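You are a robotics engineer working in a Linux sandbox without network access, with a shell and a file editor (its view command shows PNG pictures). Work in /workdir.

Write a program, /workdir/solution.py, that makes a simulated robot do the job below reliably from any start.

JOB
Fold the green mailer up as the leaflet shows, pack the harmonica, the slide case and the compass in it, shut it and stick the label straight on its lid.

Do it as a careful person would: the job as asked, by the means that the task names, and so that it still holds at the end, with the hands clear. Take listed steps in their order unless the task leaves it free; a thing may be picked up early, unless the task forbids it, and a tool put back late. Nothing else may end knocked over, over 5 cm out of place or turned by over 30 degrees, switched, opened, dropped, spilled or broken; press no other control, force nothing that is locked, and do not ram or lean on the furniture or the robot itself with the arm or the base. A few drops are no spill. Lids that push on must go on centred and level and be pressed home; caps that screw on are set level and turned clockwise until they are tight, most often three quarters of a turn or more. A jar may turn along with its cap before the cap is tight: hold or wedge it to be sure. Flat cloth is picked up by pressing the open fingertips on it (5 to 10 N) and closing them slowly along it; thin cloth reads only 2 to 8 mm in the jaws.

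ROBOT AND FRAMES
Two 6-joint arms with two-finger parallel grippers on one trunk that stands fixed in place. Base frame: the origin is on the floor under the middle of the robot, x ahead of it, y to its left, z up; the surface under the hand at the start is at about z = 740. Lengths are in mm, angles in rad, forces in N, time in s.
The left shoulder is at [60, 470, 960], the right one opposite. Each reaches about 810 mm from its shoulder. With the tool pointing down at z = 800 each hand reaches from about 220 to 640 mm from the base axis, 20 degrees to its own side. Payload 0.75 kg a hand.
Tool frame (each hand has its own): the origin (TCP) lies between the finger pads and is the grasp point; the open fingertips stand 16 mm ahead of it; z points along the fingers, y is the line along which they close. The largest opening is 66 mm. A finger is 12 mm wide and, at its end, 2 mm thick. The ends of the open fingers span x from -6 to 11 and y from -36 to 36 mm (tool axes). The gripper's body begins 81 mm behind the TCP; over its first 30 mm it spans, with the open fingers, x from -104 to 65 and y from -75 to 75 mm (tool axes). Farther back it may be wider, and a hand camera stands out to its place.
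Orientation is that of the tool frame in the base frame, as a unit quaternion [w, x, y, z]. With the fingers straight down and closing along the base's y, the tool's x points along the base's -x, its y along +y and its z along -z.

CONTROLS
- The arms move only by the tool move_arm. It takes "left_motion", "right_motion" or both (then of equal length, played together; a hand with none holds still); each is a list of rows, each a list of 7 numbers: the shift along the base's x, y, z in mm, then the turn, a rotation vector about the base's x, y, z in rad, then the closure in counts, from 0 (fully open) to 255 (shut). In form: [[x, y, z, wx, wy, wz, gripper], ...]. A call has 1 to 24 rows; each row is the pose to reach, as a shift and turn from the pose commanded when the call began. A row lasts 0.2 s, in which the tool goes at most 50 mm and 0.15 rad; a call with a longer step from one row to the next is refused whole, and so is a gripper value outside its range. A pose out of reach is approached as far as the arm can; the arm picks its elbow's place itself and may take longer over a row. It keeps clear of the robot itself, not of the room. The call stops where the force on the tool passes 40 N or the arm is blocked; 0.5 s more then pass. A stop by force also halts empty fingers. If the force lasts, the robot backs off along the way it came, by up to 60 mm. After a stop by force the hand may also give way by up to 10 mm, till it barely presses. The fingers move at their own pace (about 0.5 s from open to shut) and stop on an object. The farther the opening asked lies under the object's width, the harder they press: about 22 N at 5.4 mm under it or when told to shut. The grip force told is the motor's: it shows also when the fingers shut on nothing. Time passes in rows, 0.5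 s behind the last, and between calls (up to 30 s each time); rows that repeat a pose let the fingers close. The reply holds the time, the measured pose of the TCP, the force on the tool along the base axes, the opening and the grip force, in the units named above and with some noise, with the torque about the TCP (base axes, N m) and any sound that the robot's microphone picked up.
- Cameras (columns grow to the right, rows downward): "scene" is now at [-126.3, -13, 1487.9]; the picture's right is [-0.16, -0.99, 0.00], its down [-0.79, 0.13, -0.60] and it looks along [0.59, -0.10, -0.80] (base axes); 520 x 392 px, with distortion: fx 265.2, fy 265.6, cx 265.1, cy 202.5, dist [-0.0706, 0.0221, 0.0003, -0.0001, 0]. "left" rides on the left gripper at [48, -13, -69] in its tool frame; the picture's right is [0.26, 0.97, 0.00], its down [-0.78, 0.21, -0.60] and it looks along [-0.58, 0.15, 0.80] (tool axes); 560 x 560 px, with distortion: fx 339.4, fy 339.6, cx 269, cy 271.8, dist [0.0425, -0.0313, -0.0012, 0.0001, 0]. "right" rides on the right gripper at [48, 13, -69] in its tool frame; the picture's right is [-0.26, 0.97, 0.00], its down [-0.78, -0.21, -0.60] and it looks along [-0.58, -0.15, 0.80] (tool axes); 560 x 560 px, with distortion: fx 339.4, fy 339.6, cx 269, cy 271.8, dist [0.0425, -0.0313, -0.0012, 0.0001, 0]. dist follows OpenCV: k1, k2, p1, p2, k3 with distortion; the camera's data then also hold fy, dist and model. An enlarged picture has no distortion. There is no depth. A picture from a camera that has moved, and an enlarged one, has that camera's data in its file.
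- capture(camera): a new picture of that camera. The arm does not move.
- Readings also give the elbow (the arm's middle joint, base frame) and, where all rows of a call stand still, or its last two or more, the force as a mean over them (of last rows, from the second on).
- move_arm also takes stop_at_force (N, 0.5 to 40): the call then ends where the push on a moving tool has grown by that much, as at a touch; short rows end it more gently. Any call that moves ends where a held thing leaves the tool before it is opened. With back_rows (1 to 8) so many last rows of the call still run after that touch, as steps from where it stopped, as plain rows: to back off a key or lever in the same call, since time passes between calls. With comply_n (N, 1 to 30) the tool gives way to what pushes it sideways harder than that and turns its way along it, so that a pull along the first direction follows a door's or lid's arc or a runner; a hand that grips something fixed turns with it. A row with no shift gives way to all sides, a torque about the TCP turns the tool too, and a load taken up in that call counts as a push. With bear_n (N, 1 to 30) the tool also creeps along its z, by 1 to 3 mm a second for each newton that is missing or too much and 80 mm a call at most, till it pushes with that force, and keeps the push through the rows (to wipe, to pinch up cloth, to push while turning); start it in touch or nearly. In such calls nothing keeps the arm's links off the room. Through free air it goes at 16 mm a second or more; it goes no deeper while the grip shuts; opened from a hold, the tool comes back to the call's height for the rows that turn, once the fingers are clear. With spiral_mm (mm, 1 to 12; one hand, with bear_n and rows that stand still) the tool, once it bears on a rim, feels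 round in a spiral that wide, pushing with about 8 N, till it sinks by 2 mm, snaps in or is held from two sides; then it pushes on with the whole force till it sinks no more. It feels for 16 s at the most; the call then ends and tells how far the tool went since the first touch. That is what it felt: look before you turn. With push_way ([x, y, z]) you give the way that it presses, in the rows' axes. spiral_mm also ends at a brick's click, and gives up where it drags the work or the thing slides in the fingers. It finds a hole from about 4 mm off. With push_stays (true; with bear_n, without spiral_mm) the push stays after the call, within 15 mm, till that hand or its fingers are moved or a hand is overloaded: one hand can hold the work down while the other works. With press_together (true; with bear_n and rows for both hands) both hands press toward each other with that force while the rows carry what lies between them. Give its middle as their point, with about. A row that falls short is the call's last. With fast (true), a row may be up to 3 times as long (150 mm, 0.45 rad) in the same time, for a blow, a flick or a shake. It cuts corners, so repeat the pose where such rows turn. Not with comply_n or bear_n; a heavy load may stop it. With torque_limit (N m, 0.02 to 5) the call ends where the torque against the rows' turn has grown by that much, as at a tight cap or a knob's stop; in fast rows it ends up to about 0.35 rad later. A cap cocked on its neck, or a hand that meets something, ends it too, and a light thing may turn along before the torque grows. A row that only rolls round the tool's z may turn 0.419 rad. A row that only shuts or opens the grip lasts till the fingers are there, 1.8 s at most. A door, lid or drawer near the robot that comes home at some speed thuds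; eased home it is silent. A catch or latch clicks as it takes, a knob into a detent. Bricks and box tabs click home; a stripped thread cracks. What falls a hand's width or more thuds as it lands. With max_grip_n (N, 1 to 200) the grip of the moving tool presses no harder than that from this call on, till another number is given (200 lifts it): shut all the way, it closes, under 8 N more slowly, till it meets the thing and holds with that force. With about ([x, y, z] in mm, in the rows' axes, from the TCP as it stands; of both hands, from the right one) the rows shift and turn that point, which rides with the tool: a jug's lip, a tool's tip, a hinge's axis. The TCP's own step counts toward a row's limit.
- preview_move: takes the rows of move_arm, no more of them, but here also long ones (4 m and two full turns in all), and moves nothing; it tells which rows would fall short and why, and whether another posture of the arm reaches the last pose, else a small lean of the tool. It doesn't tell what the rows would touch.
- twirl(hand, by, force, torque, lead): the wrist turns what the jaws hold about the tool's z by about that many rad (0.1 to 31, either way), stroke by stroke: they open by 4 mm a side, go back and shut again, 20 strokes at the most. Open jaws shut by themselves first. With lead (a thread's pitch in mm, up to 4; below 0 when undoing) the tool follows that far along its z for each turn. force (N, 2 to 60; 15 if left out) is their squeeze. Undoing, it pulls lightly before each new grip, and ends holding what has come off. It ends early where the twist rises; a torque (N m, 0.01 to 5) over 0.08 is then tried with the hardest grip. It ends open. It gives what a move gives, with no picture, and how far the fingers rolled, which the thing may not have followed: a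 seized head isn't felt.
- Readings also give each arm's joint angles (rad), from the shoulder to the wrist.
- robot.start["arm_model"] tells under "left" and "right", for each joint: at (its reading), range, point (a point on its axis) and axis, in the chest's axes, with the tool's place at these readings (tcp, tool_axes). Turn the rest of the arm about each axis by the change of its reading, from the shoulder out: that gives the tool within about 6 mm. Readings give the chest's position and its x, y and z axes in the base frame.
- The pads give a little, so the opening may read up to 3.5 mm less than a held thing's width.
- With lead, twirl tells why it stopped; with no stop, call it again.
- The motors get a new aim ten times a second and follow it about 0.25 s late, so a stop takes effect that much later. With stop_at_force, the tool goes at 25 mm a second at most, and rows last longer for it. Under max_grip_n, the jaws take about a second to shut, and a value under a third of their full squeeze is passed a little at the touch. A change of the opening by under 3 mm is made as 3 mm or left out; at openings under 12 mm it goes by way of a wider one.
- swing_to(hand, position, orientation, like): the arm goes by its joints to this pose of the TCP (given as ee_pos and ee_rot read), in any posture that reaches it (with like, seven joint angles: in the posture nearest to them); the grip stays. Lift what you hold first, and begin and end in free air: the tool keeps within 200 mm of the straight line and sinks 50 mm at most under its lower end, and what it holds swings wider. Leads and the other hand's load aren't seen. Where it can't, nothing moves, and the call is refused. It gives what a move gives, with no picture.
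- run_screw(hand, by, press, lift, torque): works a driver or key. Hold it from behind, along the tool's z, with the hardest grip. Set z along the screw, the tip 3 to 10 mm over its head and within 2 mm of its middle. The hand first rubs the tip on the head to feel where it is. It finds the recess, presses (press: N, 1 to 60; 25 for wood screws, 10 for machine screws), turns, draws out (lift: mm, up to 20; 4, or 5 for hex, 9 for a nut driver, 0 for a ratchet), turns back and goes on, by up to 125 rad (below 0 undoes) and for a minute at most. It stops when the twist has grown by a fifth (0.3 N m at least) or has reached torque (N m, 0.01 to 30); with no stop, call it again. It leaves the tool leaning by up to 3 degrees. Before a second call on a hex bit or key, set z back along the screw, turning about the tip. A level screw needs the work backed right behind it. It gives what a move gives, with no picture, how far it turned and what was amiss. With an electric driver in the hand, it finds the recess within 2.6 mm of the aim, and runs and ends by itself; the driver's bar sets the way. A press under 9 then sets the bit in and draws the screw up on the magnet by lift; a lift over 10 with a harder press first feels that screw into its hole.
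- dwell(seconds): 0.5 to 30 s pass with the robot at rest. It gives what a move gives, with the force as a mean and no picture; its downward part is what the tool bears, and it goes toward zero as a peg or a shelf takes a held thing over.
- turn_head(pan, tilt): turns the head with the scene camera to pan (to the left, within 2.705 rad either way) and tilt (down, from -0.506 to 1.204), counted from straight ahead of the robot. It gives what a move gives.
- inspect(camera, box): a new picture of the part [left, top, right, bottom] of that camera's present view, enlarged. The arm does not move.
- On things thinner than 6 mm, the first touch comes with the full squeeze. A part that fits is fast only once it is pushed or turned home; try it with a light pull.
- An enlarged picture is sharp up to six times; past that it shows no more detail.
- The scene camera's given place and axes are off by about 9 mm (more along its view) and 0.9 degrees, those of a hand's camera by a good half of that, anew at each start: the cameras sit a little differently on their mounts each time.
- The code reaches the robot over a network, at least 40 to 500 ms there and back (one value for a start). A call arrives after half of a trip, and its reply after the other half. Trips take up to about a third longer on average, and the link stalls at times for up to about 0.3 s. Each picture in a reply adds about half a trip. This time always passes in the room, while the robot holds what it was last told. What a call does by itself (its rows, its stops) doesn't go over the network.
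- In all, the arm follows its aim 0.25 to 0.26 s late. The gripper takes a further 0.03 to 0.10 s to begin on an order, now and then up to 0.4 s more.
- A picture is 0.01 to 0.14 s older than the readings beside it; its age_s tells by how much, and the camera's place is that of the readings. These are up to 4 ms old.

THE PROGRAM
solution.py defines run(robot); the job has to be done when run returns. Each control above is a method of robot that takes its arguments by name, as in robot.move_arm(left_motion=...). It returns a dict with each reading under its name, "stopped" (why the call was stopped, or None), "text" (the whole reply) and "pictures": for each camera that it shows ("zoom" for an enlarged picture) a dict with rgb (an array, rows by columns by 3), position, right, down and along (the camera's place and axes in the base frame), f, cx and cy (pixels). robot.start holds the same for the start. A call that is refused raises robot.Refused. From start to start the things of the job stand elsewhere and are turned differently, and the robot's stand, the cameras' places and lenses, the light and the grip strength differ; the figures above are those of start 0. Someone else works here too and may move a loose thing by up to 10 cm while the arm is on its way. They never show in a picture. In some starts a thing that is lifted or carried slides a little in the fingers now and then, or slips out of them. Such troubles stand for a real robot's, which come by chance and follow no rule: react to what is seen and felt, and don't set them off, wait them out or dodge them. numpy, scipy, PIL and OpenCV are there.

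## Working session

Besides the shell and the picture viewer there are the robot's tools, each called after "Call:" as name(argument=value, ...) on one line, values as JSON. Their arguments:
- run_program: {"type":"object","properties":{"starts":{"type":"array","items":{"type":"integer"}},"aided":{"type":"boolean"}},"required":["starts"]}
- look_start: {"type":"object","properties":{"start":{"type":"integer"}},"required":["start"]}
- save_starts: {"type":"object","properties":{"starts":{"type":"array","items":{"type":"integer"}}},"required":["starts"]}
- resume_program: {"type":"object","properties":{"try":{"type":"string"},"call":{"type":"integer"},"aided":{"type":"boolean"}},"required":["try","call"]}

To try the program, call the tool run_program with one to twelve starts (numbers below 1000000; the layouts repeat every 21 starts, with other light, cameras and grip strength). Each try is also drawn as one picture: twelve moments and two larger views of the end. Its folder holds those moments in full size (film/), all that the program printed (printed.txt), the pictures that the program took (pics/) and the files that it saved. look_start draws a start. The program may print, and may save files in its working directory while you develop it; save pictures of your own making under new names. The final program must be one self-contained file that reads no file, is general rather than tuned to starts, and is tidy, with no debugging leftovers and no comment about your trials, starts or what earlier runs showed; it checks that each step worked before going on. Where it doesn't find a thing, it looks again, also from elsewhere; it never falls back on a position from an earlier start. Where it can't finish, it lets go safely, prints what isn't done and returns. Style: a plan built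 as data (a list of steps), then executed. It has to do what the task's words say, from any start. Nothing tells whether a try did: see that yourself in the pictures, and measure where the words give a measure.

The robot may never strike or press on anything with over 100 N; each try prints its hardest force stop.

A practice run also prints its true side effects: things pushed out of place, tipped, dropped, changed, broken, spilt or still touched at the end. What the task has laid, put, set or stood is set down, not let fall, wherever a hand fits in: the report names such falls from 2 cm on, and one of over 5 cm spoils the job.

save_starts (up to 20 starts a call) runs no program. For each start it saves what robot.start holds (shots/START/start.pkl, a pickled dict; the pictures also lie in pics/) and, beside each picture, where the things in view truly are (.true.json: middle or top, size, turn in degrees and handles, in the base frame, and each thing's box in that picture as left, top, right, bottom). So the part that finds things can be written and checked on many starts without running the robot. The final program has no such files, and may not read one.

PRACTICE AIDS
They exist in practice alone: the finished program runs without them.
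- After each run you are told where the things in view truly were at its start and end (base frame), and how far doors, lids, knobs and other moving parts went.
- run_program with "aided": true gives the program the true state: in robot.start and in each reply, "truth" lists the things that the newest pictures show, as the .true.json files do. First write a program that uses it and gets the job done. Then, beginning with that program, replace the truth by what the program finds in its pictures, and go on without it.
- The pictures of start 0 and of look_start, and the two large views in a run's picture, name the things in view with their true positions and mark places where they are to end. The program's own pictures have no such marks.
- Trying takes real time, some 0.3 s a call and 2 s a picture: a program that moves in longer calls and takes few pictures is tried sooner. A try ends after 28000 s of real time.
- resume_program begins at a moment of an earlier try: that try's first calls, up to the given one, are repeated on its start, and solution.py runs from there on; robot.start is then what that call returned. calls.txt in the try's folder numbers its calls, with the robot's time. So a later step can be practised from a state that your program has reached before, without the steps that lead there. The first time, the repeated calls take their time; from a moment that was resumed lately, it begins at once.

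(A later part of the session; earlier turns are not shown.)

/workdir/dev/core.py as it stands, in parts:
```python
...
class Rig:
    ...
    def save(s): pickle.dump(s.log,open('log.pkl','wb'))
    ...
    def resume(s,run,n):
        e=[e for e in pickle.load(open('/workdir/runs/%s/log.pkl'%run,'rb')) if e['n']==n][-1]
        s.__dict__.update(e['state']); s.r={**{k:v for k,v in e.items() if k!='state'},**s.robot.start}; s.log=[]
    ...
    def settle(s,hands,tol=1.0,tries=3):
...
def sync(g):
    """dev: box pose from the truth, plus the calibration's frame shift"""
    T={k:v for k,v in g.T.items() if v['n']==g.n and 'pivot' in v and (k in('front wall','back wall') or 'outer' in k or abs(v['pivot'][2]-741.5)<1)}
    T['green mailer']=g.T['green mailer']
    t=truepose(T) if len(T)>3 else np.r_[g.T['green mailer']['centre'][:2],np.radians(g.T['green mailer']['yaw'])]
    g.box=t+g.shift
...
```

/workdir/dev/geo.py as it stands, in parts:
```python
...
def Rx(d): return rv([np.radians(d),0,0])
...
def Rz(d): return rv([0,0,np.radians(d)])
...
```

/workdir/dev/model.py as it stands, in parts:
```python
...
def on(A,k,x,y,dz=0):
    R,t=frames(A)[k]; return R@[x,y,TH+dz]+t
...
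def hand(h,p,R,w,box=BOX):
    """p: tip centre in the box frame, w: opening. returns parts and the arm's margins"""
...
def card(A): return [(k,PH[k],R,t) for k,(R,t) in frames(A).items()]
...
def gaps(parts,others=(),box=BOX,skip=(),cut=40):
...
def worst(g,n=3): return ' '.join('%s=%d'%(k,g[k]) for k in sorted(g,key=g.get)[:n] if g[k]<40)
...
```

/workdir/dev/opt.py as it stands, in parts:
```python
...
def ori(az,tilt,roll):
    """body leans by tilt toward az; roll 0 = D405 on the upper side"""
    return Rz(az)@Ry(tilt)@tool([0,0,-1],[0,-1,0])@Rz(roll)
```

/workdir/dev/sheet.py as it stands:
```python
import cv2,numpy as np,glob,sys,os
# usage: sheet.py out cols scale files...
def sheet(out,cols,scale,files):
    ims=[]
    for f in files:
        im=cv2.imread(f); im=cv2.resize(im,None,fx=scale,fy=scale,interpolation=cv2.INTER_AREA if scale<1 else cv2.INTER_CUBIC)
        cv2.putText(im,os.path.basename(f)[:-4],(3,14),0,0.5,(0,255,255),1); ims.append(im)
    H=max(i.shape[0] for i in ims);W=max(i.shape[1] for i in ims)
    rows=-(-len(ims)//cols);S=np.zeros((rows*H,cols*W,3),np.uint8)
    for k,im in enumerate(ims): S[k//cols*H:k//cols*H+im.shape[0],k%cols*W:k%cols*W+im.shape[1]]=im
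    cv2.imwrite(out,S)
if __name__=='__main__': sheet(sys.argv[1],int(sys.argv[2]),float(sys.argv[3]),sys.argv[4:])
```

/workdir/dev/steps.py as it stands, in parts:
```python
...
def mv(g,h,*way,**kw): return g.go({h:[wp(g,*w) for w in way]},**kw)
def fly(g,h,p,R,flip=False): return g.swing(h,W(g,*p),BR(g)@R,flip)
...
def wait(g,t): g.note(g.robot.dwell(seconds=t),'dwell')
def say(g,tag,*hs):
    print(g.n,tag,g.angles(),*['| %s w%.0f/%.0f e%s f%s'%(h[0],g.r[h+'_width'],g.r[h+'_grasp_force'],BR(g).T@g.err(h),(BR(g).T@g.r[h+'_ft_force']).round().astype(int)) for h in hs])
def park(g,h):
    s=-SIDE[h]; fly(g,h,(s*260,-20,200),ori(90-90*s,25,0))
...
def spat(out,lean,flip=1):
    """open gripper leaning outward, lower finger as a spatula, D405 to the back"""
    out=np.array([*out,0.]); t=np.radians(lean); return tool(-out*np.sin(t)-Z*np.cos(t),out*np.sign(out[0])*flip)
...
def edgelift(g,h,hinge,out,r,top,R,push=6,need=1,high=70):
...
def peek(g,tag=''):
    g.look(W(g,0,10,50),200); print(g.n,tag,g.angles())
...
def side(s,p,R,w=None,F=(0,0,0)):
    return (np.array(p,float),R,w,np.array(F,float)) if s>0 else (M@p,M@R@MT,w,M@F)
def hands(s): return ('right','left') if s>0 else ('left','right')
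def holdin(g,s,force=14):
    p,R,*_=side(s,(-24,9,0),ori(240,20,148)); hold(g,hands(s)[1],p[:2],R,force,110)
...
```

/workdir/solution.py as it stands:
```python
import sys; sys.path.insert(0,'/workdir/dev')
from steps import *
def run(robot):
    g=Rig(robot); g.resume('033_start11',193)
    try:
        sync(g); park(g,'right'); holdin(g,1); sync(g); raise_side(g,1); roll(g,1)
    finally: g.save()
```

```bash
cd /workdir; python dev/sheet.py pics/a.png 4 0.6 runs/034_start11/pics/*_zoom.png; cat runs/034_start11/printed.txt; cat dev/model.py; cat dev/opt.py; cat dev/dry.py; cat dev/blank.py
```

```text
203 edge box 370,6,741,-89/0 F=75 lfe=78 rfe=80 B=72 lbe=77 rbe=80 rw=-1? | r w66/1 e[-2.  -0.4 -0.3] f[12 -6  6]
205 lift box 369,7,741,-89/0 F=75 lfe=78 rfe=80 B=72 ro=13 lbe=77 rt=45 ri=12 rbe=80 rw=-1? | r w66/1 e[ 1.7 -1.7 -5.1] f[ 7 -5  1]
206  box 369,7,741,-89/0 F=75 lfe=78 rfe=80 B=72 ro=13 lbe=77 rt=45 ri=12 rbe=80 rw=-1?
209 inner box 369,7,741,-89/0 F=75 lfe=78 rfe=80 B=72 ro=13? lbe=77 rt=47? rbe=80 rw=-1
215 under box 369,7,741,-89/0 F=75 lfe=78 rfe=80 B=72 ro=5 lbe=77 rt=26 ri=1 rbe=80 rw=-1?
217 up box 369,8,741,-89/0 F=75 lfe=78 rfe=113 B=72 ro=95 lbe=77 rt=24 ri=1 rbe=108 rw=-1?
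217  box 369,8,741,-89/0 F=75 lfe=78 rfe=113 B=72 ro=95 lbe=77 rt=24 ri=1 rbe=108 rw=-1? | r w65/0 e[-4.9  3.4 12.8] f[10 -6 13]
220 out box 369,8,741,-89/0 F=70 lfe=78 rfe=80 B=68 ro=43 lbe=77 rt=20 rbe=80 rw=-1?
222 60 box 369,8,741,-89/0 F=70 lfe=78 rfe=101 B=68 ro=93 lbe=77 rt=35 ri=5 rbe=102 rw=-1?
222  box 369,8,741,-89/0 F=70 lfe=78 rfe=101 B=68 ro=93 lbe=77 rt=35 ri=5 rbe=102 rw=-1? | r w66/0 e[-0.6 -0.2  0.8] f[ 5 -3  3]
224 35 box 369,8,741,-89/0 F=71 lfe=78 rfe=115 B=69 ro=97 lbe=77 rt=54 ri=17 rbe=115 rw=-1?
226 0 box 369,8,741,-89/0 F=69 lfe=78 rfe=105 B=69 ro=95 lbe=77 rt=28 ri=91 rbe=104 rw=-1?
226  box 369,8,741,-89/0 F=69 lfe=78 rfe=105 B=69 ro=95 lbe=77 rt=28 ri=91 rbe=104 rw=-1? | r w35/6 e[-7.4  1.3 14.4] f[11 -7 16]
228 w22 box 369,8,741,-89/0 F=69 lfe=78 rfe=96 B=68 ro=92 lbe=77 rt=24 ri=103 rbe=96 rw=-1?
228  box 369,8,741,-89/0 F=69 lfe=78 rfe=96 B=68 ro=92 lbe=77 rt=24 ri=103 rbe=96 rw=-1? | r w30/19 e[-8.4  1.2 15.4] f[-2  2  8]
230 shut box 369,8,741,-89/0 F=69 lfe=78 rfe=89 B=68 ro=89 lbe=77 rt=23 ri=107 rbe=89 rw=-1?
230  box 369,8,741,-89/0 F=69 lfe=78 rfe=89 B=68 ro=89 lbe=77 rt=23 ri=107 rbe=89 rw=-1? | r w28/19 e[-10.8   1.4  15.6] f[-9  6  5]
from geo import *
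import cv2
from scipy.spatial import ConvexHull
TH=1.4
def mir(p,s): return [(s*x,y) for x,y in p]
PANELS={'base':(None,None,None,[(-98,-56.5),(98,-56.5),(98,56.5),(-98,56.5)]),
 'F':('base',(0,-56.5),(0,-1),[(-96,-56.5),(96,-56.5),(96,-115.3),(-96,-115.3)]),
 'B':('base',(0,56.5),(0,1),[(-96,56.5),(96,56.5),(96,115),(-96,115)]),
 'L':('B',(0,115),(0,1),[(-88,115),(88,115),(88,224.5),(-88,224.5)]),
 'T':('L',(0,224.5),(0,1),[(83,224.5),(83,254),(76,271),(59,278),(-59,278),(-76,271),(-83,254),(-83,224.5)])}
for c,s in (('r',1),('l',-1)):
    ear=[(95,60.5),(148,61),(148,97.8),(122.5,111.8),(95,113.8)]
    PANELS[c+'fe']=('F',(s*95,0),(s,0),[(s*x,-y) for x,y in ear]); PANELS[c+'be']=('B',(s*95,0),(s,0),mir(ear,s))
    PANELS[c+'o']=('base',(s*98.2,0),(s,0),mir([(98.2,-58),(156.2,-58),(156.2,58),(98.2,58)],s))
    PANELS[c+'t']=(c+'o',(s*156.2,0),(s,0),mir([(156.2,-54),(163,-54),(163,54),(156.2,54)],s))
    PANELS[c+'i']=(c+'t',(s*163,0),(s,0),mir([(163,-54),(220.5,-51),(220.5,51),(163,54)],s))
    PANELS[c+'w']=('L',(s*87,0),(s,0),mir([(87,118),(96,118.5),(105,123.5),(115,133.5),(126,147.5),(137,164),(137,201.5),(87,219)],s))
def frames(A):
    T={'base':(np.eye(3),np.zeros(3))}
    for k,(par,pt,out,_) in PANELS.items():
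        if par is None: continue
        a=A.get(k,A.get(k[1:],0) if k[0] in 'rl' else 0)
        r=rv(np.cross([*out,0],[0,0,1])*np.radians(a)); c=np.array([*pt,TH]); R,t=T[par]
        T[k]=(R@r,R@(c-r@c)+t)
    return T
def on(A,k,x,y,dz=0):
    R,t=frames(A)[k]; return R@[x,y,TH+dz]+t
class Hull:
    def __init__(s,V,step=7):
        s.V=np.array(V,float); h=ConvexHull(s.V); s.eq=np.unique(h.equations.round(5),axis=0)
        s.faces=[];E=set()
        for e in s.eq:
            i=np.nonzero(abs(s.V@e[:3]+e[3])<.05)[0]; c=s.V[i].mean(0); u=unit(s.V[i[0]]-c); v=np.cross(e[:3],u)
            i=i[np.argsort(np.arctan2((s.V[i]-c)@v,(s.V[i]-c)@u))]; s.faces.append(i)
            E|={tuple(sorted((a,b))) for a,b in zip(i,np.roll(i,1))}
        s.P=np.vstack([np.linspace(s.V[a],s.V[b],int(np.linalg.norm(s.V[a]-s.V[b])/step)+2) for a,b in E])
        s.c=s.V.mean(0); s.r=np.linalg.norm(s.V-s.c,axis=1).max()
    def d(s,X): return (X@s.eq[:,:3].T+s.eq[:,3]).max(1)
def boxv(x,y,z): return [(a,b,c) for a in x for b in y for c in z]
def octa(c,r): return [np.array(c)+r*np.array(v) for v in boxv((-1,1),(-.5,.5),(-.5,.5))+boxv((-.5,.5),(-1,1),(-.5,.5))+boxv((-.5,.5),(-.5,.5),(-1,1))]
PH={k:Hull([(x,y,z) for x,y in v[3] for z in (0,2*TH)]) for k,v in PANELS.items()}
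def finger(s): return Hull(boxv((-3.5,8.5),(0,2*s),(16,))+boxv((-28,28),(8*s,26*s),(-54,))+boxv((-20,20),(8*s,26*s),(-81,)),5)
PARTS={'f+':finger(1),'f-':finger(-1),'rail':Hull(boxv((-22,20),(-75,75),(-105,-81))),'body':Hull(boxv((-28,28),(-35,35),(-225,-105)),12),
 'd405':Hull(boxv((-125,-68),(-21,21),(-142,-92))),'brk':Hull(boxv((-68,-25),(-15,15),(-135,-110))),'cam':Hull(octa((0,0,0),15)),'arm':Hull(boxv((-28,28),(-30,30),(0,300)),15)}
TIP=np.array([2.5,0,16.])
def toW(box): return rv([0,0,box[2]]),np.array([box[0],box[1],740.])
BOX=(365,0,-np.pi/2)
def hand(h,p,R,w,box=BOX):
    """p: tip centre in the box frame, w: opening. returns parts and the arm's margins"""
    o=np.asarray(p,float)-R@TIP; out=[]
    for k,H in PARTS.items():
        if k=='arm': continue
        d={'f+':[0,w/2,0],'f-':[0,-w/2,0],'cam':[49,-13 if h=='left' else 13,-78]}.get(k,[0,0,0])
        out.append((h[0]+':'+k,H,R,o+R@d))
    Rb,tb=toW(box); q,d=ik(h,Rb@o+tb,Rb@R); m={'reach':595-d}
    if q is not None:
        q=q[0]; m['joint']=np.degrees(np.minimum(q-LO,HI-q).min()); m['q']=np.degrees(q)
        _,_,P,_=fk(h,q,True); wr=Rb.T@(P[4]-tb); el=Rb.T@(P[2]-tb)
        out.append((h[0]+':arm',PARTS['arm'],tool(el-wr,np.cross(el-wr,[0,0,1])),wr))
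    return out,m
def card(A): return [(k,PH[k],R,t) for k,(R,t) in frames(A).items()]
def dist(a,b,cut=40):
    _,H,R,t=a;_,G,S,u=b
    if np.linalg.norm(R@H.c+t-S@G.c-u)>H.r+G.r+cut: return cut
    return min(cut,G.d((H.P@R.T+t-u)@S).min(),H.d((G.P@S.T+u-t)@R).min())
def gaps(parts,others=(),box=BOX,skip=(),cut=40):
    out={}; Rb,tb=toW(box)
    for a in parts:
        X=a[1].P@a[2].T+a[3]; Xw=X@Rb.T+tb
        if a[0][2]!='f': out[a[0]+'/table']=X[:,2].min()
        out[a[0]+'/robot']=np.maximum(Xw[:,0]-180,Xw[:,2]-885).min()
        for b in others:
            k=a[0]+'/'+b[0]
            if not any(s in k for s in skip): out[k]=dist(a,b,cut)
    return out
def worst(g,n=3): return ' '.join('%s=%d'%(k,g[k]) for k in sorted(g,key=g.get)[:n] if g[k]<40)
def render(objs,az=-90,el=45,size=(400,330),scale=.85,centre=(0,20,60),title=''):
    a,e=np.radians([az,el]); v=np.array([np.cos(a)*np.cos(e),np.sin(a)*np.cos(e),np.sin(e)]); r=np.array([-np.sin(a),np.cos(a),0]); u=np.cross(v,r)
    W,Hh=size; im=np.full((Hh,W,3),235,np.uint8); Z=np.full((Hh,W),-1e9); gx,gy=np.meshgrid(np.arange(W),np.arange(Hh))
    for name,H,R,t in objs:
        V=H.V@R.T+t-centre; S=np.c_[W/2+V@r*scale,Hh/2-V@u*scale]
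        col=np.array((70,170,60) if ':' not in name else (200,120,90) if name[0]=='l' else (90,110,210))
        for f,eq in zip(H.faces,H.eq):
            n=R@eq[:3]
            if n@v<1e-3: continue
            m=np.zeros((Hh,W),np.uint8); cv2.fillConvexPoly(m,np.int32(S[f].round()),1); cv2.polylines(m,[np.int32(S[f].round())],True,2)
            z=(n@V[f[0]]-(n@r)*(gx-W/2)/scale-(n@u)*(Hh/2-gy)/scale)/(n@v); z=np.clip(z,(V[f]@v).min(),(V[f]@v).max())
            k=(m>0)&(z>Z); Z[k]=z[k]; im[k]=col*(.55+.45*abs(n@unit([.3,-.5,.8]))); im[k&(m==2)]=col*.35
    cv2.putText(im,title,(3,12),0,.4,(0,0,0),1); return im
def grid(ims,cols,out='/workdir/pics/a.png'):
    ims=ims+[ims[0]*0]*(-len(ims)%cols);cv2.imwrite(out,np.vstack([np.hstack(ims[i:i+cols]) for i in range(0,len(ims),cols)]))
def ln(az,tilt,yaxis):
    a,t,y=np.radians([az,tilt,yaxis])
    return tool(-np.array([np.cos(a)*np.sin(t),np.sin(a)*np.sin(t),np.cos(t)]),[np.cos(y),np.sin(y),0])
from model import *
from scipy.optimize import minimize
def score(g,m,cap=15):
    v=np.array(list(g.values())+[m['reach']/2,m.get('joint',-20)])
    return np.sum(np.maximum(0,cap-v)**2)
def search(f,lo,hi,n=150,keep=3,x0=None,seed=0,it=120):
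    rng=np.random.default_rng(seed);lo,hi=np.array(lo,float),np.array(hi,float)
    X=rng.uniform(lo,hi,(n,len(lo))); 
    if x0 is not None: X=np.vstack([X,x0]) if n else np.array([x0])
    v=[f(x) for x in X];out=[]
    for i in np.argsort(v)[:keep]:
        s=minimize(f,X[i],method='Nelder-Mead',bounds=list(zip(lo,hi)),options=dict(maxfev=it,initial_simplex=np.clip(np.vstack([X[i],X[i]+np.diag((hi-lo)*.06*np.where(X[i]>(lo+hi)/2,-1,1))]),lo,hi)));out.append((s.fun,s.x))
    return sorted(out,key=lambda a:a[0])
def ori(az,tilt,roll):
    """body leans by tilt toward az; roll 0 = D405 on the upper side"""
    return Rz(az)@Ry(tilt)@tool([0,0,-1],[0,-1,0])@Rz(roll)
"""dry run of solution.py against a perfect robot: reach, joint ends, keep-out"""
import sys,runpy,pickle,traceback; sys.path.insert(0,'/workdir/dev')
import core,steps,model
from core import *
class Fake:
    class Refused(Exception): pass
    def __init__(s): s.start=pickle.load(open('/workdir/shots/11/start.pkl','rb')); s.start={k:v for k,v in s.start.items() if k not in('truth',)}; s.q=None
    def bind(s,g):
        s.g=g; s.q={h:g.qd[h].copy() for h in HANDS}; s.p={h:g.cmd[h] for h in HANDS}; s.w={h:66. for h in HANDS}; s.worst={}
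    def check(s,h,q):
        m=np.degrees(np.minimum(q-LO,HI-q)); p,R=fk(h,q+s.g.off[h]); ko=99;tb=99
        for k,H in model.PARTS.items():
            if k in('arm','f+','f-'): continue
            X=(H.V+([49,-13*SIDE[h],-78] if k=='cam' else 0))@R.T+p; ko=min(ko,np.maximum(X[:,0]-180,X[:,2]-885).min()); tb=min(tb,X[:,2].min()-740)
        d=ik(h,*fk(h,q))[1]
        for name,v,lim in (('joint%d'%(m.argmin()+1),m.min(),5),('reach',595-d,8),('keepout',ko,4),('table',tb,5)):
            if v<lim:
                fr=[f for f in traceback.extract_stack() if f.filename.endswith(('steps.py','solution.py')) and f.name not in('mv','fly','shift','hold','unhold','park')][-1]
                k='%s:%d %s %s'%(fr.name,fr.lineno,h,name); s.worst[k]=min(v,s.worst.get(k,99))
    def reply(s):
        r={'text':'','stopped':None,'pictures':{}}
        for h in HANDS:
            p,R=fk(h,s.q[h]); r.update({h+'_ee_pos':p,h+'_ee_rot':R2q(R),h+'_joint angles':np.insert(s.q[h],2,0),h+'_width':s.w[h],h+'_grasp_force':0,h+'_ft_force':np.zeros(3)})
        return r
    def move_arm(s,**a):
        for h in HANDS:
            p0,R0=s.p[h]
            for row in a.get(h+'_motion',[]):
                s.p[h]=(p0+row[:3],rv(row[3:6])@R0); q=ik1(h,*s.p[h],s.q[h])
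                if abs(q-s.q[h]).max()>1: print('JUMP',h,np.degrees(s.q[h]),np.degrees(q))
                s.q[h]=q; s.check(h,q); s.w[h]=66*(1-row[6]/255)
        return s.reply()
    def swing_to(s,hand,position,orientation,like):
        s.p[hand]=(np.array(position),q2R(orientation)); s.q[hand]=ik1(hand,*s.p[hand],np.delete(like,2)); s.check(hand,s.q[hand]); return s.reply()
    def dwell(s,seconds): return s.reply()
f=Fake()
for name in('resume','restore'):
    def wrap(fn):
        def w(s,*a): fn(s,*a); f.bind(s); s.r.update(f.reply())
        return w
    setattr(Rig,name,wrap(getattr(Rig,name)))
Rig.save=Rig.look=Rig.cap=Rig.zoom=Rig.settle=lambda *a,**k:None
steps.sync=steps.say=steps.see=steps.peek=lambda *a,**k:None
try: runpy.run_path('/workdir/solution.py')['run'](f)
except Exception: print(''.join(traceback.format_exc().splitlines(True)[-14:]))
for k,v in f.worst.items(): print(k,int(v))
print('dry done')
from geo import *
import cv2
from scipy.ndimage import map_coordinates
from scipy.optimize import least_squares
HALF=[(0,-104.5),(6,-106),(10,-110.5),(11,-115.3),(96,-115.3),(96,-113.8),(122.5,-111.8),(148,-97.8),(148,-63.5),(145,-60.5),(130,-60.5),None,(150,-58),(158,-58),(158,-54),(220.5,-51),(220.5,51),(158,54),(158,58),(150,58),None,(145,60.5),(148,63.5),(148,97.8),(122.5,111.8),(104,113.2),None,(105,123.5),(115,133.5),(126,147.5),(137,164),(137,201.5),(89,218),(88.5,225.5),(83,226),(83,254),(81,263.5),(76,271),(68.5,276),(59,278),(0,278)]
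def samples(step=4.,half=HALF):
    P=[];N=[]
    for sg in (1,-1):
        for a,b in zip(half[:-1],half[1:]):
            if a is None or b is None: continue
            a=np.array(a,float);b=np.array(b,float);L=np.linalg.norm(b-a)
            if L<6: continue
            t=(b-a)/L;n=np.array([t[1],-t[0]]);k=max(1,int((L-3)/step))
            for s in (np.arange(k)+.5)/k*(L-3)+1.5:
                P.append((a+t*s)*[sg,1]);N.append(n*[sg,1])
    return np.array(P),np.array(N)
POLY=np.array([p for p in HALF if p]+[(-p[0],p[1]) for p in HALF[::-1] if p],float)
PS,NS=samples()
def greenness(rgb):
    f=rgb.astype(np.float32); return f[...,1]-(f[...,0]+f[...,2])/2
def greenmask(rgb):
    f=cv2.GaussianBlur(rgb.astype(np.float32),(0,0),1.0)
    return (f[...,1]-(f[...,0]+f[...,2])/2)/(f.mean(-1)+8)>0.24
def moved(p,d,about):
    """camera turned by d[:3] about a point and shifted by d[3:]"""
    r=rv(d[:3]);R=r@camR(p);q=dict(p);q['position']=r@(np.asarray(p['position'])-about)+about+d[3:]
    q['right'],q['down'],q['along']=R.T;return q
def B2W(pose,xy,z=742.8):
    c,s=np.cos(pose[2]),np.sin(pose[2])
    return np.stack([pose[0]+c*xy[...,0]-s*xy[...,1],pose[1]+s*xy[...,0]+c*xy[...,1],np.full(xy.shape[:-1],z)],-1)
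def edges(p,X,X2,G,V,rad):
    u=project(p,X);t=project(p,X2)-u;t/=np.linalg.norm(t,axis=1)[:,None]
    front=((X-p['position'])@camR(p))[:,2]>20
    H,W=G.shape
    return u,t,front&(u[:,0]>3)&(u[:,0]<W-4)&(u[:,1]>3)&(u[:,1]<H-4)
def fitcam(p,pose,rads=(60,40,25,12,6,3,3),prior=(0.08,15)):
    X=B2W(pose,PS);Tn=B2W(pose,PS+np.c_[-NS[:,1],NS[:,0]]*.5);Xo=B2W(pose,PS+NS*.5)
    G=cv2.GaussianBlur(greenness(p['rgb']),(0,0),0.7);V=cv2.GaussianBlur(p['rgb'].astype(np.float32).mean(-1),(0,0),1)
    m=greenmask(p['rgb']); lev=np.median(G[m]); vg=np.median(V[m])
    dark=cv2.morphologyEx(((V<0.75*vg)&~m).astype(np.uint8),cv2.MORPH_OPEN,np.ones((11,11)));dark=cv2.dilate(dark,np.ones((11,11))).astype(np.float32)
    d=np.zeros(6);c0=np.asarray(p['position'],float);q=p
    for rad in rads:
        u,t,ok=edges(q,X,Tn,G,V,rad); n=np.c_[t[:,1],-t[:,0]]; n*=np.sign(((project(q,Xo)-u)*n).sum(1))[:,None]
        s=np.arange(-rad-2,rad+2.01,.5);pts=u[:,None]+s[None,:,None]*n[:,None]
        g=map_coordinates(G,[pts[...,1],pts[...,0]],order=1,mode='nearest');dk=map_coordinates(dark,[pts[...,1],pts[...,0]],order=0,cval=1)
        gr=(g[:,:-4]-g[:,4:])*(dk[:,2:-2]==0);k=np.argmax(gr*(1-.3*np.abs(s[2:-2])/rad),1);i=np.arange(len(k));k=np.clip(k,1,gr.shape[1]-2)
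        a,b,c=gr[i,k-1],gr[i,k],gr[i,k+1];off=s[2:-2][k]+.5*np.clip(.5*(a-c)/np.minimum(a-2*b+c,-1e-6),-1,1)
        ok&=b>0.2*lev;tgt=u+off[:,None]*n
        if ok.sum()<12: return None
        sc=max(.5,rad/8)
        def f(d):
            r=((project(moved(p,d,c0),X[ok])-tgt[ok])*n[ok]).sum(1)/sc
            return np.r_[np.sign(r)*np.sqrt(np.log1p(r*r)),d[:3]/prior[0],d[3:]/prior[1]]
        sol=least_squares(f,d,x_scale=[.01]*3+[2]*3);d=sol.x;q=moved(p,d,c0)
    res=((project(q,X)-tgt)*n).sum(1)
    cov=np.linalg.inv(sol.jac.T@sol.jac)
    return dict(cam=q,d=d,ok=ok,res=res,X=X,tgt=tgt,n=n,cov=cov)
def draw(p,pose):
    im=p['rgb'][...,::-1].copy()
    X=B2W(pose,PS);ok=((X-p['position'])@camR(p))[:,2]>20
    for u in project(p,X[ok]):
        if abs(u).max()<2000: cv2.circle(im,(int(u[0]*4),int(u[1]*4)),4,(0,0,255),-1,cv2.LINE_AA,2)
    return im
def truepose(T):
    ref={'front wall':(0,-56.5),'back wall':(0,56.5),'left outer wall':(-98.2,0),'right outer wall':(98.2,0),'left wall top':(-156.2,0),'right wall top':(156.2,0),'left inner wall':(-163,0),'right inner wall':(163,0),'left front ear':(-95,-86.5),'right front ear':(95,-86.5),'left back ear':(-95,86.5),'right back ear':(95,86.5)}
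    A=np.array([v for k,v in ref.items() if k in T]);Bv=np.array([T[k]['pivot'][:2] for k in ref if k in T])
    t=T['green mailer']
    return least_squares(lambda x:(B2W(x,A)[:,:2]-Bv).ravel(),[*t['centre'][:2],np.radians(t['yaw'])]).x
```

View /workdir/pics/a.png

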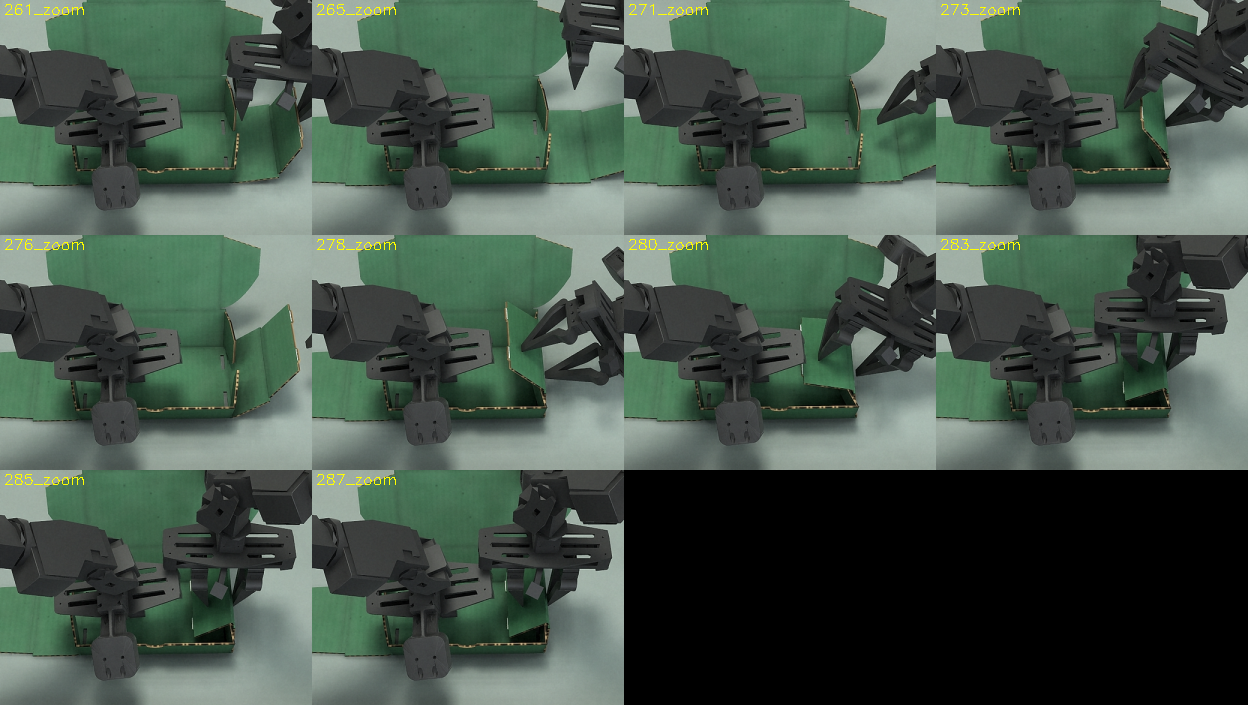

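```bash
cd /workdir
cat >> dev/steps.py <<'E'
def ang(g,k):
    n={'F':'front wall','B':'back wall','lfe':'left front ear','rfe':'right front ear','lbe':'left back ear','rbe':'right back ear','ro':'right outer wall','rt':'right wall top','ri':'right inner wall','lo':'left outer wall','lt':'left wall top','li':'left inner wall','L':'lid','lw':'left lid wing','rw':'right lid wing','T':'tuck flap'}[k]
    return g.T[n]['now']
def upright(g,s,sy,e0=79):
    h=hands(s)[0]; k='rbe' if sy>0 else 'rfe'; wl='B' if sy>0 else 'F'; a0=ang(g,wl)
    def P(a,w,up=0,F=0):
        A={wl:a,k:e0}; R=Rx(-sy*(a0-a))@Rz(sy*(e0-90))@ori(-90,8,180)
        return side(s,on(A,k,95+38,sy*(56.5+32))+Z*up,R,w,(0,0,-F))
    fly(g,h,*P(a0,0,110)[:2]); mv(g,h,P(a0,36,50),P(a0,36),v=20)
    mv(g,h,P(a0,0),hold=3,max_grip_n=15); mv(g,h,P(94,0,0,4),v=4); say(g,'up',h); wait(g,3)
    mv(g,h,P(88,0),v=4); mv(g,h,P(88,30),hold=1); mv(g,h,P(88,30,110),v=25); say(g,'rel',h)
def side2(g,s):
    h=hands(s)[0]
    R=side(s,Z,spat((1,0),10,-1))[1]
    E=edgelift(g,h,(s*160,0),(s,0),60.5,80,R,push=5); wait(g,5)
    mv(g,h,E(80),E(78,12),E(70,30,dz=30),v=12)
    def P(x,z,lam,w=66,F=(0,0,0),y=-8,grip=None):
        R=spat((1,0),lam,-1); u=R@[0,1,0]*np.sign(R[0,1]); return side(s,np.array([x,y,z])-u*w/2,R,w if grip is None else grip,F)
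    def arc(th,lam,r=62,F=2):
        t=np.radians(th); return P(98.2+r*np.cos(t)+3*np.sin(t),1.4+r*np.sin(t)-3*np.cos(t),lam,F=(-F*np.sin(t),0,F*np.cos(t)))
    mv(g,h,P(235,60,40),P(215,12,50),v=20); g.settle([h]); mv(g,h,P(172,8,50),arc(10,52,68),v=8)
    mv(g,h,arc(25,56,58),arc(40,60,48),v=7); peek(g,'40')
    mv(g,h,arc(55,62,42),arc(70,64,36),v=7); peek(g,'70')
    mv(g,h,arc(82,64,34),arc(90,62,32),v=5); peek(g,'90')
    I=(-2,0,0)
    mv(g,h,P(101,32,48,63,I),P(101,32,35,58,I),v=5,w=.06); peek(g,'35')
    mv(g,h,P(101,32,25,52,I),P(101,32,15,45,I),v=4,w=.05); peek(g,'15'); say(g,'',h)
    mv(g,h,P(101,32,7,39,I),P(101,31,0,33,I),v=4,w=.05); peek(g,'0'); say(g,'',h)
    mv(g,h,P(100,30,0,22,I),v=2); peek(g,'w22'); say(g,'',h)
    mv(g,h,P(100,30,0,10,I,grip=0),v=2,hold=3,max_grip_n=22); peek(g,'shut'); say(g,'',h)
E
cat > solution.py <<'E'
import sys; sys.path.insert(0,'/workdir/dev')
from steps import *
def run(robot):
    g=Rig(robot); g.resume('033_start11',193)
    try:
        sync(g); park(g,'right'); upright(g,-1,1); sync(g); upright(g,-1,-1); sync(g); holdin(g,1); sync(g); side2(g,1)
    finally: g.save()
E
python dev/dry.py; python - <<'E'
import sys; sys.path.insert(0,'/workdir/dev')
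from model import *; from opt import ori
M=np.diag([-1.,1,1]); MT=np.diag([1.,-1,1])
for sy,k,wl in((1,'rbe','B'),(-1,'rfe','F')):
  for a in (72,94):
    A={'F':76,'B':72,'fe':79,'be':79};A[wl]=a
    R=Rx(-sy*(72-a))@Rz(sy*(79-90))@ori(-90,8,180); p=on(A,k,133,sy*88.5)
    parts,m=hand('left',M@p,M@R@MT,4); print(k,a,worst(gaps(parts,card(A)),6),m)
E
```

```text
dry done
rbe 72 l:f-/lbe=-2 l:f+/lbe=-1 l:cam/lw=20 l:cam/L=24 l:f-/B=26 l:f+/B=26 {'reach': np.float64(111.67157652941404), 'joint': np.float64(32.27176380785153), 'q': array([  50.89390917,   37.72649002,   85.39693431,   -8.79424677,
         53.4134055 , -113.07121546])}
rbe 94 l:f-/lfe=-2 l:f-/lbe=-2 l:f+/lbe=-1 l:f+/lfe=9 l:d405/robot=11 l:cam/lw=20 {'reach': np.float64(164.8975170771539), 'joint': np.float64(35.01900106858541), 'q': array([ 60.39901152,  34.97925276, 100.77706488, -45.02862213,
        39.06048126, -73.84936764])}
rfe 72 l:f+/lfe=-1 l:f-/lfe=-1 l:d405/robot=8 l:f+/F=20 l:f-/F=23 l:f-/lbe=34 {'reach': np.float64(158.29639623612593), 'joint': np.float64(39.423063723980476), 'q': array([  56.1871094 ,   30.57519011,   98.99002194,   -8.01789411,
         45.05938203, -129.41086592])}
rfe 94 l:f+/lfe=-1 l:f-/lfe=-1 l:f-/lbe=11 l:f+/lbe=12 l:cam/lw=19 l:cam/L=20 {'reach': np.float64(99.41476707839428), 'joint': np.float64(24.976491062432217), 'q': array([  46.89975939,   41.6526589 ,   81.46175554,   12.41771106,
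         66.0466086 , -149.77563645])}
```

```bash
cd /workdir; sed -i 's/R=Rx(-sy\*(a0-a))@Rz(sy\*(e0-90))@ori(-90,8,180)/R=Rz(sy*(e0-90))@ori(-90,8,180)/; s/on(A,k,95+38,sy\*(56.5+32))+Z\*up/on(A,k,95+33,sy*(56.5+38))+Z*up/' dev/steps.py; python dev/dry.py
```

```text
dry done
```

Call:
resume_program(try="033_start11", call=193, aided=true)

```text
start 11: the program ran to its end; ended at 763 s after 48 calls; force stops 0; side effects: ml box is still touched; ml box right side is still touched; ml box lid is still touched; ml box right dust is still touched; picture: runs/035_start11/film.png
truly, at the start (base frame, mm): green mailer middle [356.0, -4.0, 741.0], turned -90.0 degrees; harmonica middle [379.0, -297.0, 757.0], turned 5.0 degrees; green mailer inside top [360.0, -4.0, 743.0], turned -90.0 degrees; slide case middle [365.0, -468.0, 756.0], turned 6.0 degrees; compass middle [402.0, -382.0, 756.0], turned -18.0 degrees; label middle [367.0, 372.0, 815.0], turned -97.0 degrees; green mailer front wall middle [271.0, -4.0, 741.0], turned to 0.0 degrees (shut 90.0, open 0.0); green mailer left front ear middle [272.0, 116.0, 741.0], turned to -0.0 degrees (shut 90.0, open 0.0); green mailer left outer wall middle [357.0, 123.0, 741.0], turned to -0.0 degrees (shut 90.0, open 0.0); green mailer right front ear middle [271.0, -123.0, 741.0], turned to -0.0 degrees (shut 90.0, open 0.0); green mailer back wall middle [442.0, -5.0, 741.0], turned to -0.0 degrees (shut 90.0, open 0.0); green mailer right outer wall middle [355.0, -132.0, 741.0], turned to -0.0 degrees (shut 90.0, open 0.0); green mailer left wall top middle [357.0, 156.0, 741.0], turned to 0.0 degrees (shut 90.0, open 0.0); green mailer left back ear middle [441.0, 115.0, 741.0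], turned to 0.0 degrees (shut 90.0, open 0.0); green mailer right wall top middle [355.0, -164.0, 741.0], turned to 0.0 degrees (shut 90.0, open 0.0); green mailer left inner wall middle [357.0, 187.0, 741.0], turned to 0.0 degrees (shut 90.0, open 0.0)
truly, at the end (base frame, mm): green mailer middle [374.0, 22.0, 741.0], turned -88.0 degrees; harmonica middle [378.0, -297.0, 757.0], turned 5.0 degrees; green mailer inside top [378.0, 22.0, 743.0], turned -88.0 degrees; slide case middle [365.0, -468.0, 756.0], turned 6.0 degrees; compass middle [402.0, -382.0, 756.0], turned -18.0 degrees; label middle [367.0, 372.0, 815.0], turned -97.0 degrees; green mailer right wall top middle [377.0, -78.0, 803.0], turned to 1.3 degrees (shut 90.0, open 0.0); green mailer right outer wall middle [377.0, -77.0, 771.0], turned to 88.0 degrees (shut 90.0, open 0.0); green mailer right inner wall middle [377.0, -78.0, 835.0], turned to 1.6 degrees (shut 90.0, open 0.0); green mailer right front ear middle [341.0, -74.0, 773.0], turned to 89.1 degrees (shut 90.0, open 0.0); green mailer right back ear middle [415.0, -72.0, 774.0], turned to 89.0 degrees (shut 90.0, open 0.0); green mailer front wall middle [314.0, 20.0, 770.0], turned to 81.2 degrees (shut 90.0, open 0.0); green mailer back wall middle [437.0, 24.0, 770.0], turned to 77.6 degrees (shut 90.0, open 0.0); green mailer left front ear middle [335.0, 121.0, 773.0], turned to 78.9 degrees (shut 90.0, open 0.0); green mailer left back ear middle [410.0, 124.0, 774.0], turned to 77.0 degrees (shut 90.0, open 0.0); green mailer left outer wall middle [370.0, 149.0, 742.0], turned to 0.0 degrees (shut 90.0, open 0.0)
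truly, parts that move: green mailer front wall turns from 90 (shut) to 0 (open) degrees: 0 at the start, 0 to 86 on the way, 81.2 at the end; green mailer left front ear turns from 90 (shut) to 0 (open) degrees: -0 at the start, -0 to 93.8 on the way, 78.9 at the end; green mailer left outer wall turns from 90 (shut) to 0 (open) degrees: -0 at the start, -0 to 0.2 on the way, 0 at the end; green mailer right front ear turns from 90 (shut) to 0 (open) degrees: -0 at the start, -0 to 89.9 on the way, 89.1 at the end; green mailer back wall turns from 90 (shut) to 0 (open) degrees: -0 at the start, -0 to 89.2 on the way, 77.6 at the end; green mailer right outer wall turns from 90 (shut) to 0 (open) degrees: -0 at the start, -0 to 90.3 on the way, 88 at the end; green mailer left wall top turns from 90 (shut) to 0 (open) degrees: 0 at the start, 0 to 0.1 on the way, 0 at the end; green mailer left back ear turns from 90 (shut) to 0 (open) degrees: 0 at the start, 0 to 93.3 on the way, 77 at the end
198 up box 383,15,742,-82/0 F=75 lfe=78 rfe=79? B=89 lbe=92 lw=-3 L=-6 rbe=80? rw=-1? | l w2/16 e[ 0.   1.4 -2.9] f[1 3 7]
202 rel box 385,15,741,-83/0 F=75 lfe=78 rfe=79? B=81 lbe=77 lw=-1 rbe=80? rw=-1? | l w30/0 e[ 1.3 -0.5 -1.1] f[ 1  0 -4]
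206 up box 375,16,742,-91/0 F=84 lfe=92 rfe=80 B=80 lbe=77 lw=-1 rbe=80? rw=-1? | l w2/15 e[ 2.6 -2.3  1.6] f[-5 -3  8]
210 rel box 370,20,741,-91/0 F=84 lfe=79 rfe=80? B=79 lbe=77 lw=-1 rbe=80? rw=-1? | l w30/0 e[ 1.8  0.1 -4.4] f[ 0  0 -3]
219 edge box 370,20,741,-91/0 F=84 lfe=78 rfe=80 B=79 lbe=77 lw=-1? rbe=80? rw=-1? | r w66/1 e[-1.3 -0.5 -0. ] f[13 -8  7]
221 lift box 370,20,741,-91/0 F=84 lfe=78 rfe=80 B=79 ro=13 lbe=77 rt=42 ri=15 lw=-1? rbe=80? rw=-1 | r w66/0 e[ 2.4 -1.4 -5.9] f[ 7 -5  2]
227 40 box 370,20,741,-91/0 F=84 lfe=78 rfe=80 B=79 ro=37 lbe=77 rt=22 ri=4 lw=-1? rbe=80 rw=-1
229 70 box 370,20,741,-91/0 F=81 lfe=78 rfe=84 B=78 ro=68 lbe=77 rt=14 ri=1 lw=-1? rbe=83 rw=-1
231 90 box 370,20,741,-91/0 F=81 lfe=78 rfe=89 B=77 ro=87 lbe=77 rt=-7 ri=-2 lw=-1? rbe=88 rw=-1
233 35 box 371,20,741,-91/0 F=81 lfe=78 rfe=89 B=77 ro=90 lbe=77 rt=1 ri=1 lw=-1? rbe=89 rw=-1?
235 15 box 371,20,741,-91/0 F=81 lfe=78 rfe=88 B=77 ro=85 lbe=77 rt=1 ri=1 lw=-1? rbe=88 rw=-1?
235  box 371,20,741,-91/0 F=81 lfe=78 rfe=88 B=77 ro=85 lbe=77 rt=1 ri=1 lw=-1? rbe=88 rw=-1? | r w45/1 e[1.7 4.8 2.8] f[11 -4  4]
237 0 box 374,22,741,-88/0 F=81 lfe=78 rfe=87 B=75 ro=78 lbe=77 rt=4 ri=3 lw=-1? rbe=86 rw=2
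237  box 374,22,741,-88/0 F=81 lfe=78 rfe=87 B=75 ro=78 lbe=77 rt=4 ri=3 lw=-1? rbe=86 rw=2 | r w33/0 e[ 7.7 19.3  8.6] f[18 -2  9]
239 w22 box 374,22,741,-88/0 F=81 lfe=78 rfe=87 B=76 ro=81 lbe=77 rt=4 ri=3 lw=-1? rbe=87 rw=2?
239  box 374,22,741,-88/0 F=81 lfe=78 rfe=87 B=76 ro=81 lbe=77 rt=4 ri=3 lw=-1? rbe=87 rw=2? | r w22/1 e[ 5.1 17.6 10.1] f[1 9 3]
241 shut box 374,22,741,-88/0 F=81 lfe=78 rfe=89 B=77 ro=88 lbe=77 rt=1 ri=1 lw=-1? rbe=89 rw=2?
241  box 374,22,741,-88/0 F=81 lfe=78 rfe=89 B=77 ro=88 lbe=77 rt=1 ri=1 lw=-1? rbe=89 rw=2? | r w3/25 e[ 2.9 15.9 10.5] f[-1 11  2]
```

```bash
cd /workdir; python dev/sheet.py pics/a.png 4 0.6 runs/035_start11/pics/*_zoom.png
```

```text
(no output)
```

View /workdir/pics/a.png

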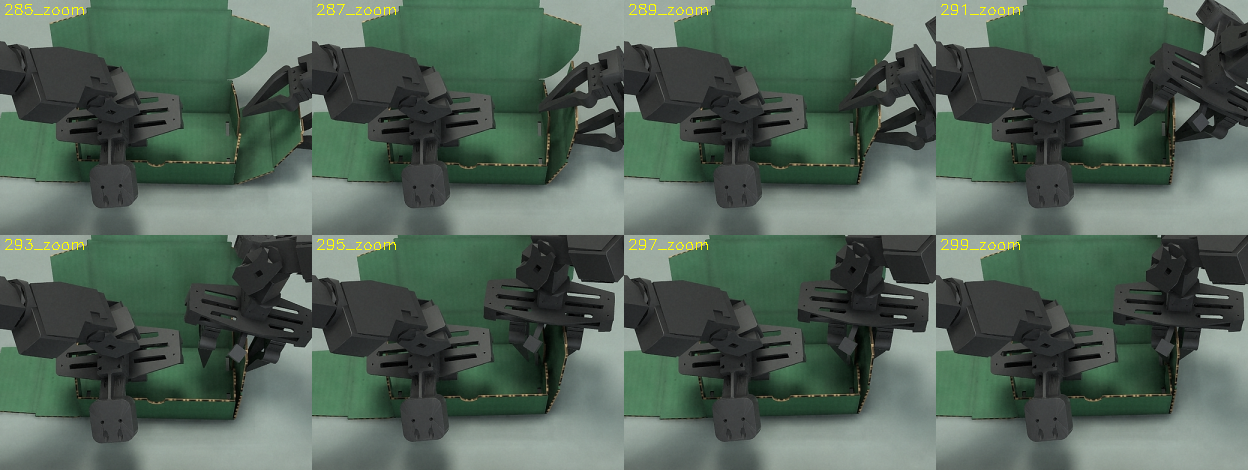

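```bash
cd /workdir; sed -n '208,218p' runs/035_start11/calls.txt | cut -c1-150; cat >> dev/steps.py <<'E'
def prefold(g,s):
    h=hands(s)[0]
    def O(x,z,lam,F=(0,0,0)):
        R=spat((1,0),lam,-1); u=R@[0,1,0]*np.sign(R[0,1]); return side(s,np.array([x,0,z])-u*33,R,66,F)
    E=edgelift(g,h,(s*160,0),(s,0),60.5,72,side(s,Z,spat((1,0),10,-1))[1],push=5)
    mv(g,h,O(162,66,16,(-3,0,0)),O(140,70,22,(-3,0,0)),v=5); peek(g,'pre'); wait(g,5)
    mv(g,h,O(175,66,16),O(205,66,10),O(215,110,10),v=14); peek(g,'pre off')
def U(s,x,z,lam,w,F=(0,0,0),y=-8,grip=None,outer=False):
    R=spat((1,0),lam,-1); u=R@[0,1,0]*np.sign(R[0,1]); return side(s,np.array([x,y,z])+u*w/2*(-1 if outer else 1),R,w if grip is None else grip,F)
def side3(g,s):
    h=hands(s)[0]; I=(-2,0,0)
    mv(g,h,U(s,250,90,35,0),U(s,225,30,45,0),v=20)
    mv(g,h,U(s,192,33,46,0,I),U(s,171,55,52,10,I),U(s,147,70,56,35,I),v=8); peek(g,'a')
    mv(g,h,U(s,125,77,58,58,I),U(s,99,82,58,60,I),v=8); peek(g,'b')
    def L(x,z,lam,w,F=I,grip=None): return U(s,x,z,lam,w,F,grip=grip,outer=True)
    mv(g,h,L(112,34,56,60),L(101,34,52,60),v=6); peek(g,'c')
    mv(g,h,L(101,34,35,56),v=5,w=.06); peek(g,'35')
    mv(g,h,L(101,33,25,51),L(101,32,15,45),v=4,w=.05); peek(g,'15'); say(g,'',h)
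    mv(g,h,L(101,32,7,39),L(101,31,0,33),v=4,w=.05); peek(g,'0'); say(g,'',h)
    mv(g,h,L(100,30,0,22),v=2); peek(g,'w22'); say(g,'',h)
    mv(g,h,L(100,30,0,10,grip=0),v=2,hold=3,max_grip_n=15); peek(g,'shut'); say(g,'',h)
E
cat > solution.py <<'E'
import sys; sys.path.insert(0,'/workdir/dev')
from steps import *
def run(robot):
    g=Rig(robot); g.resume('035_start11',213)
    try:
        sync(g); prefold(g,1); side3(g,1)
    finally: g.save()
E
python dev/dry.py
```

```text
208 703.4 s move_arm
209 704.8 s move_arm
210 706.8 s move_arm
211 708.2 s swing_to
212 710.1 s move_arm
213 712.3 s move_arm
214 714.8 s swing_to
215 716.3 s move_arm
216 717.4 s move_arm
217 718.4 s move_arm
218 719.6 s move_arm
dry done
```

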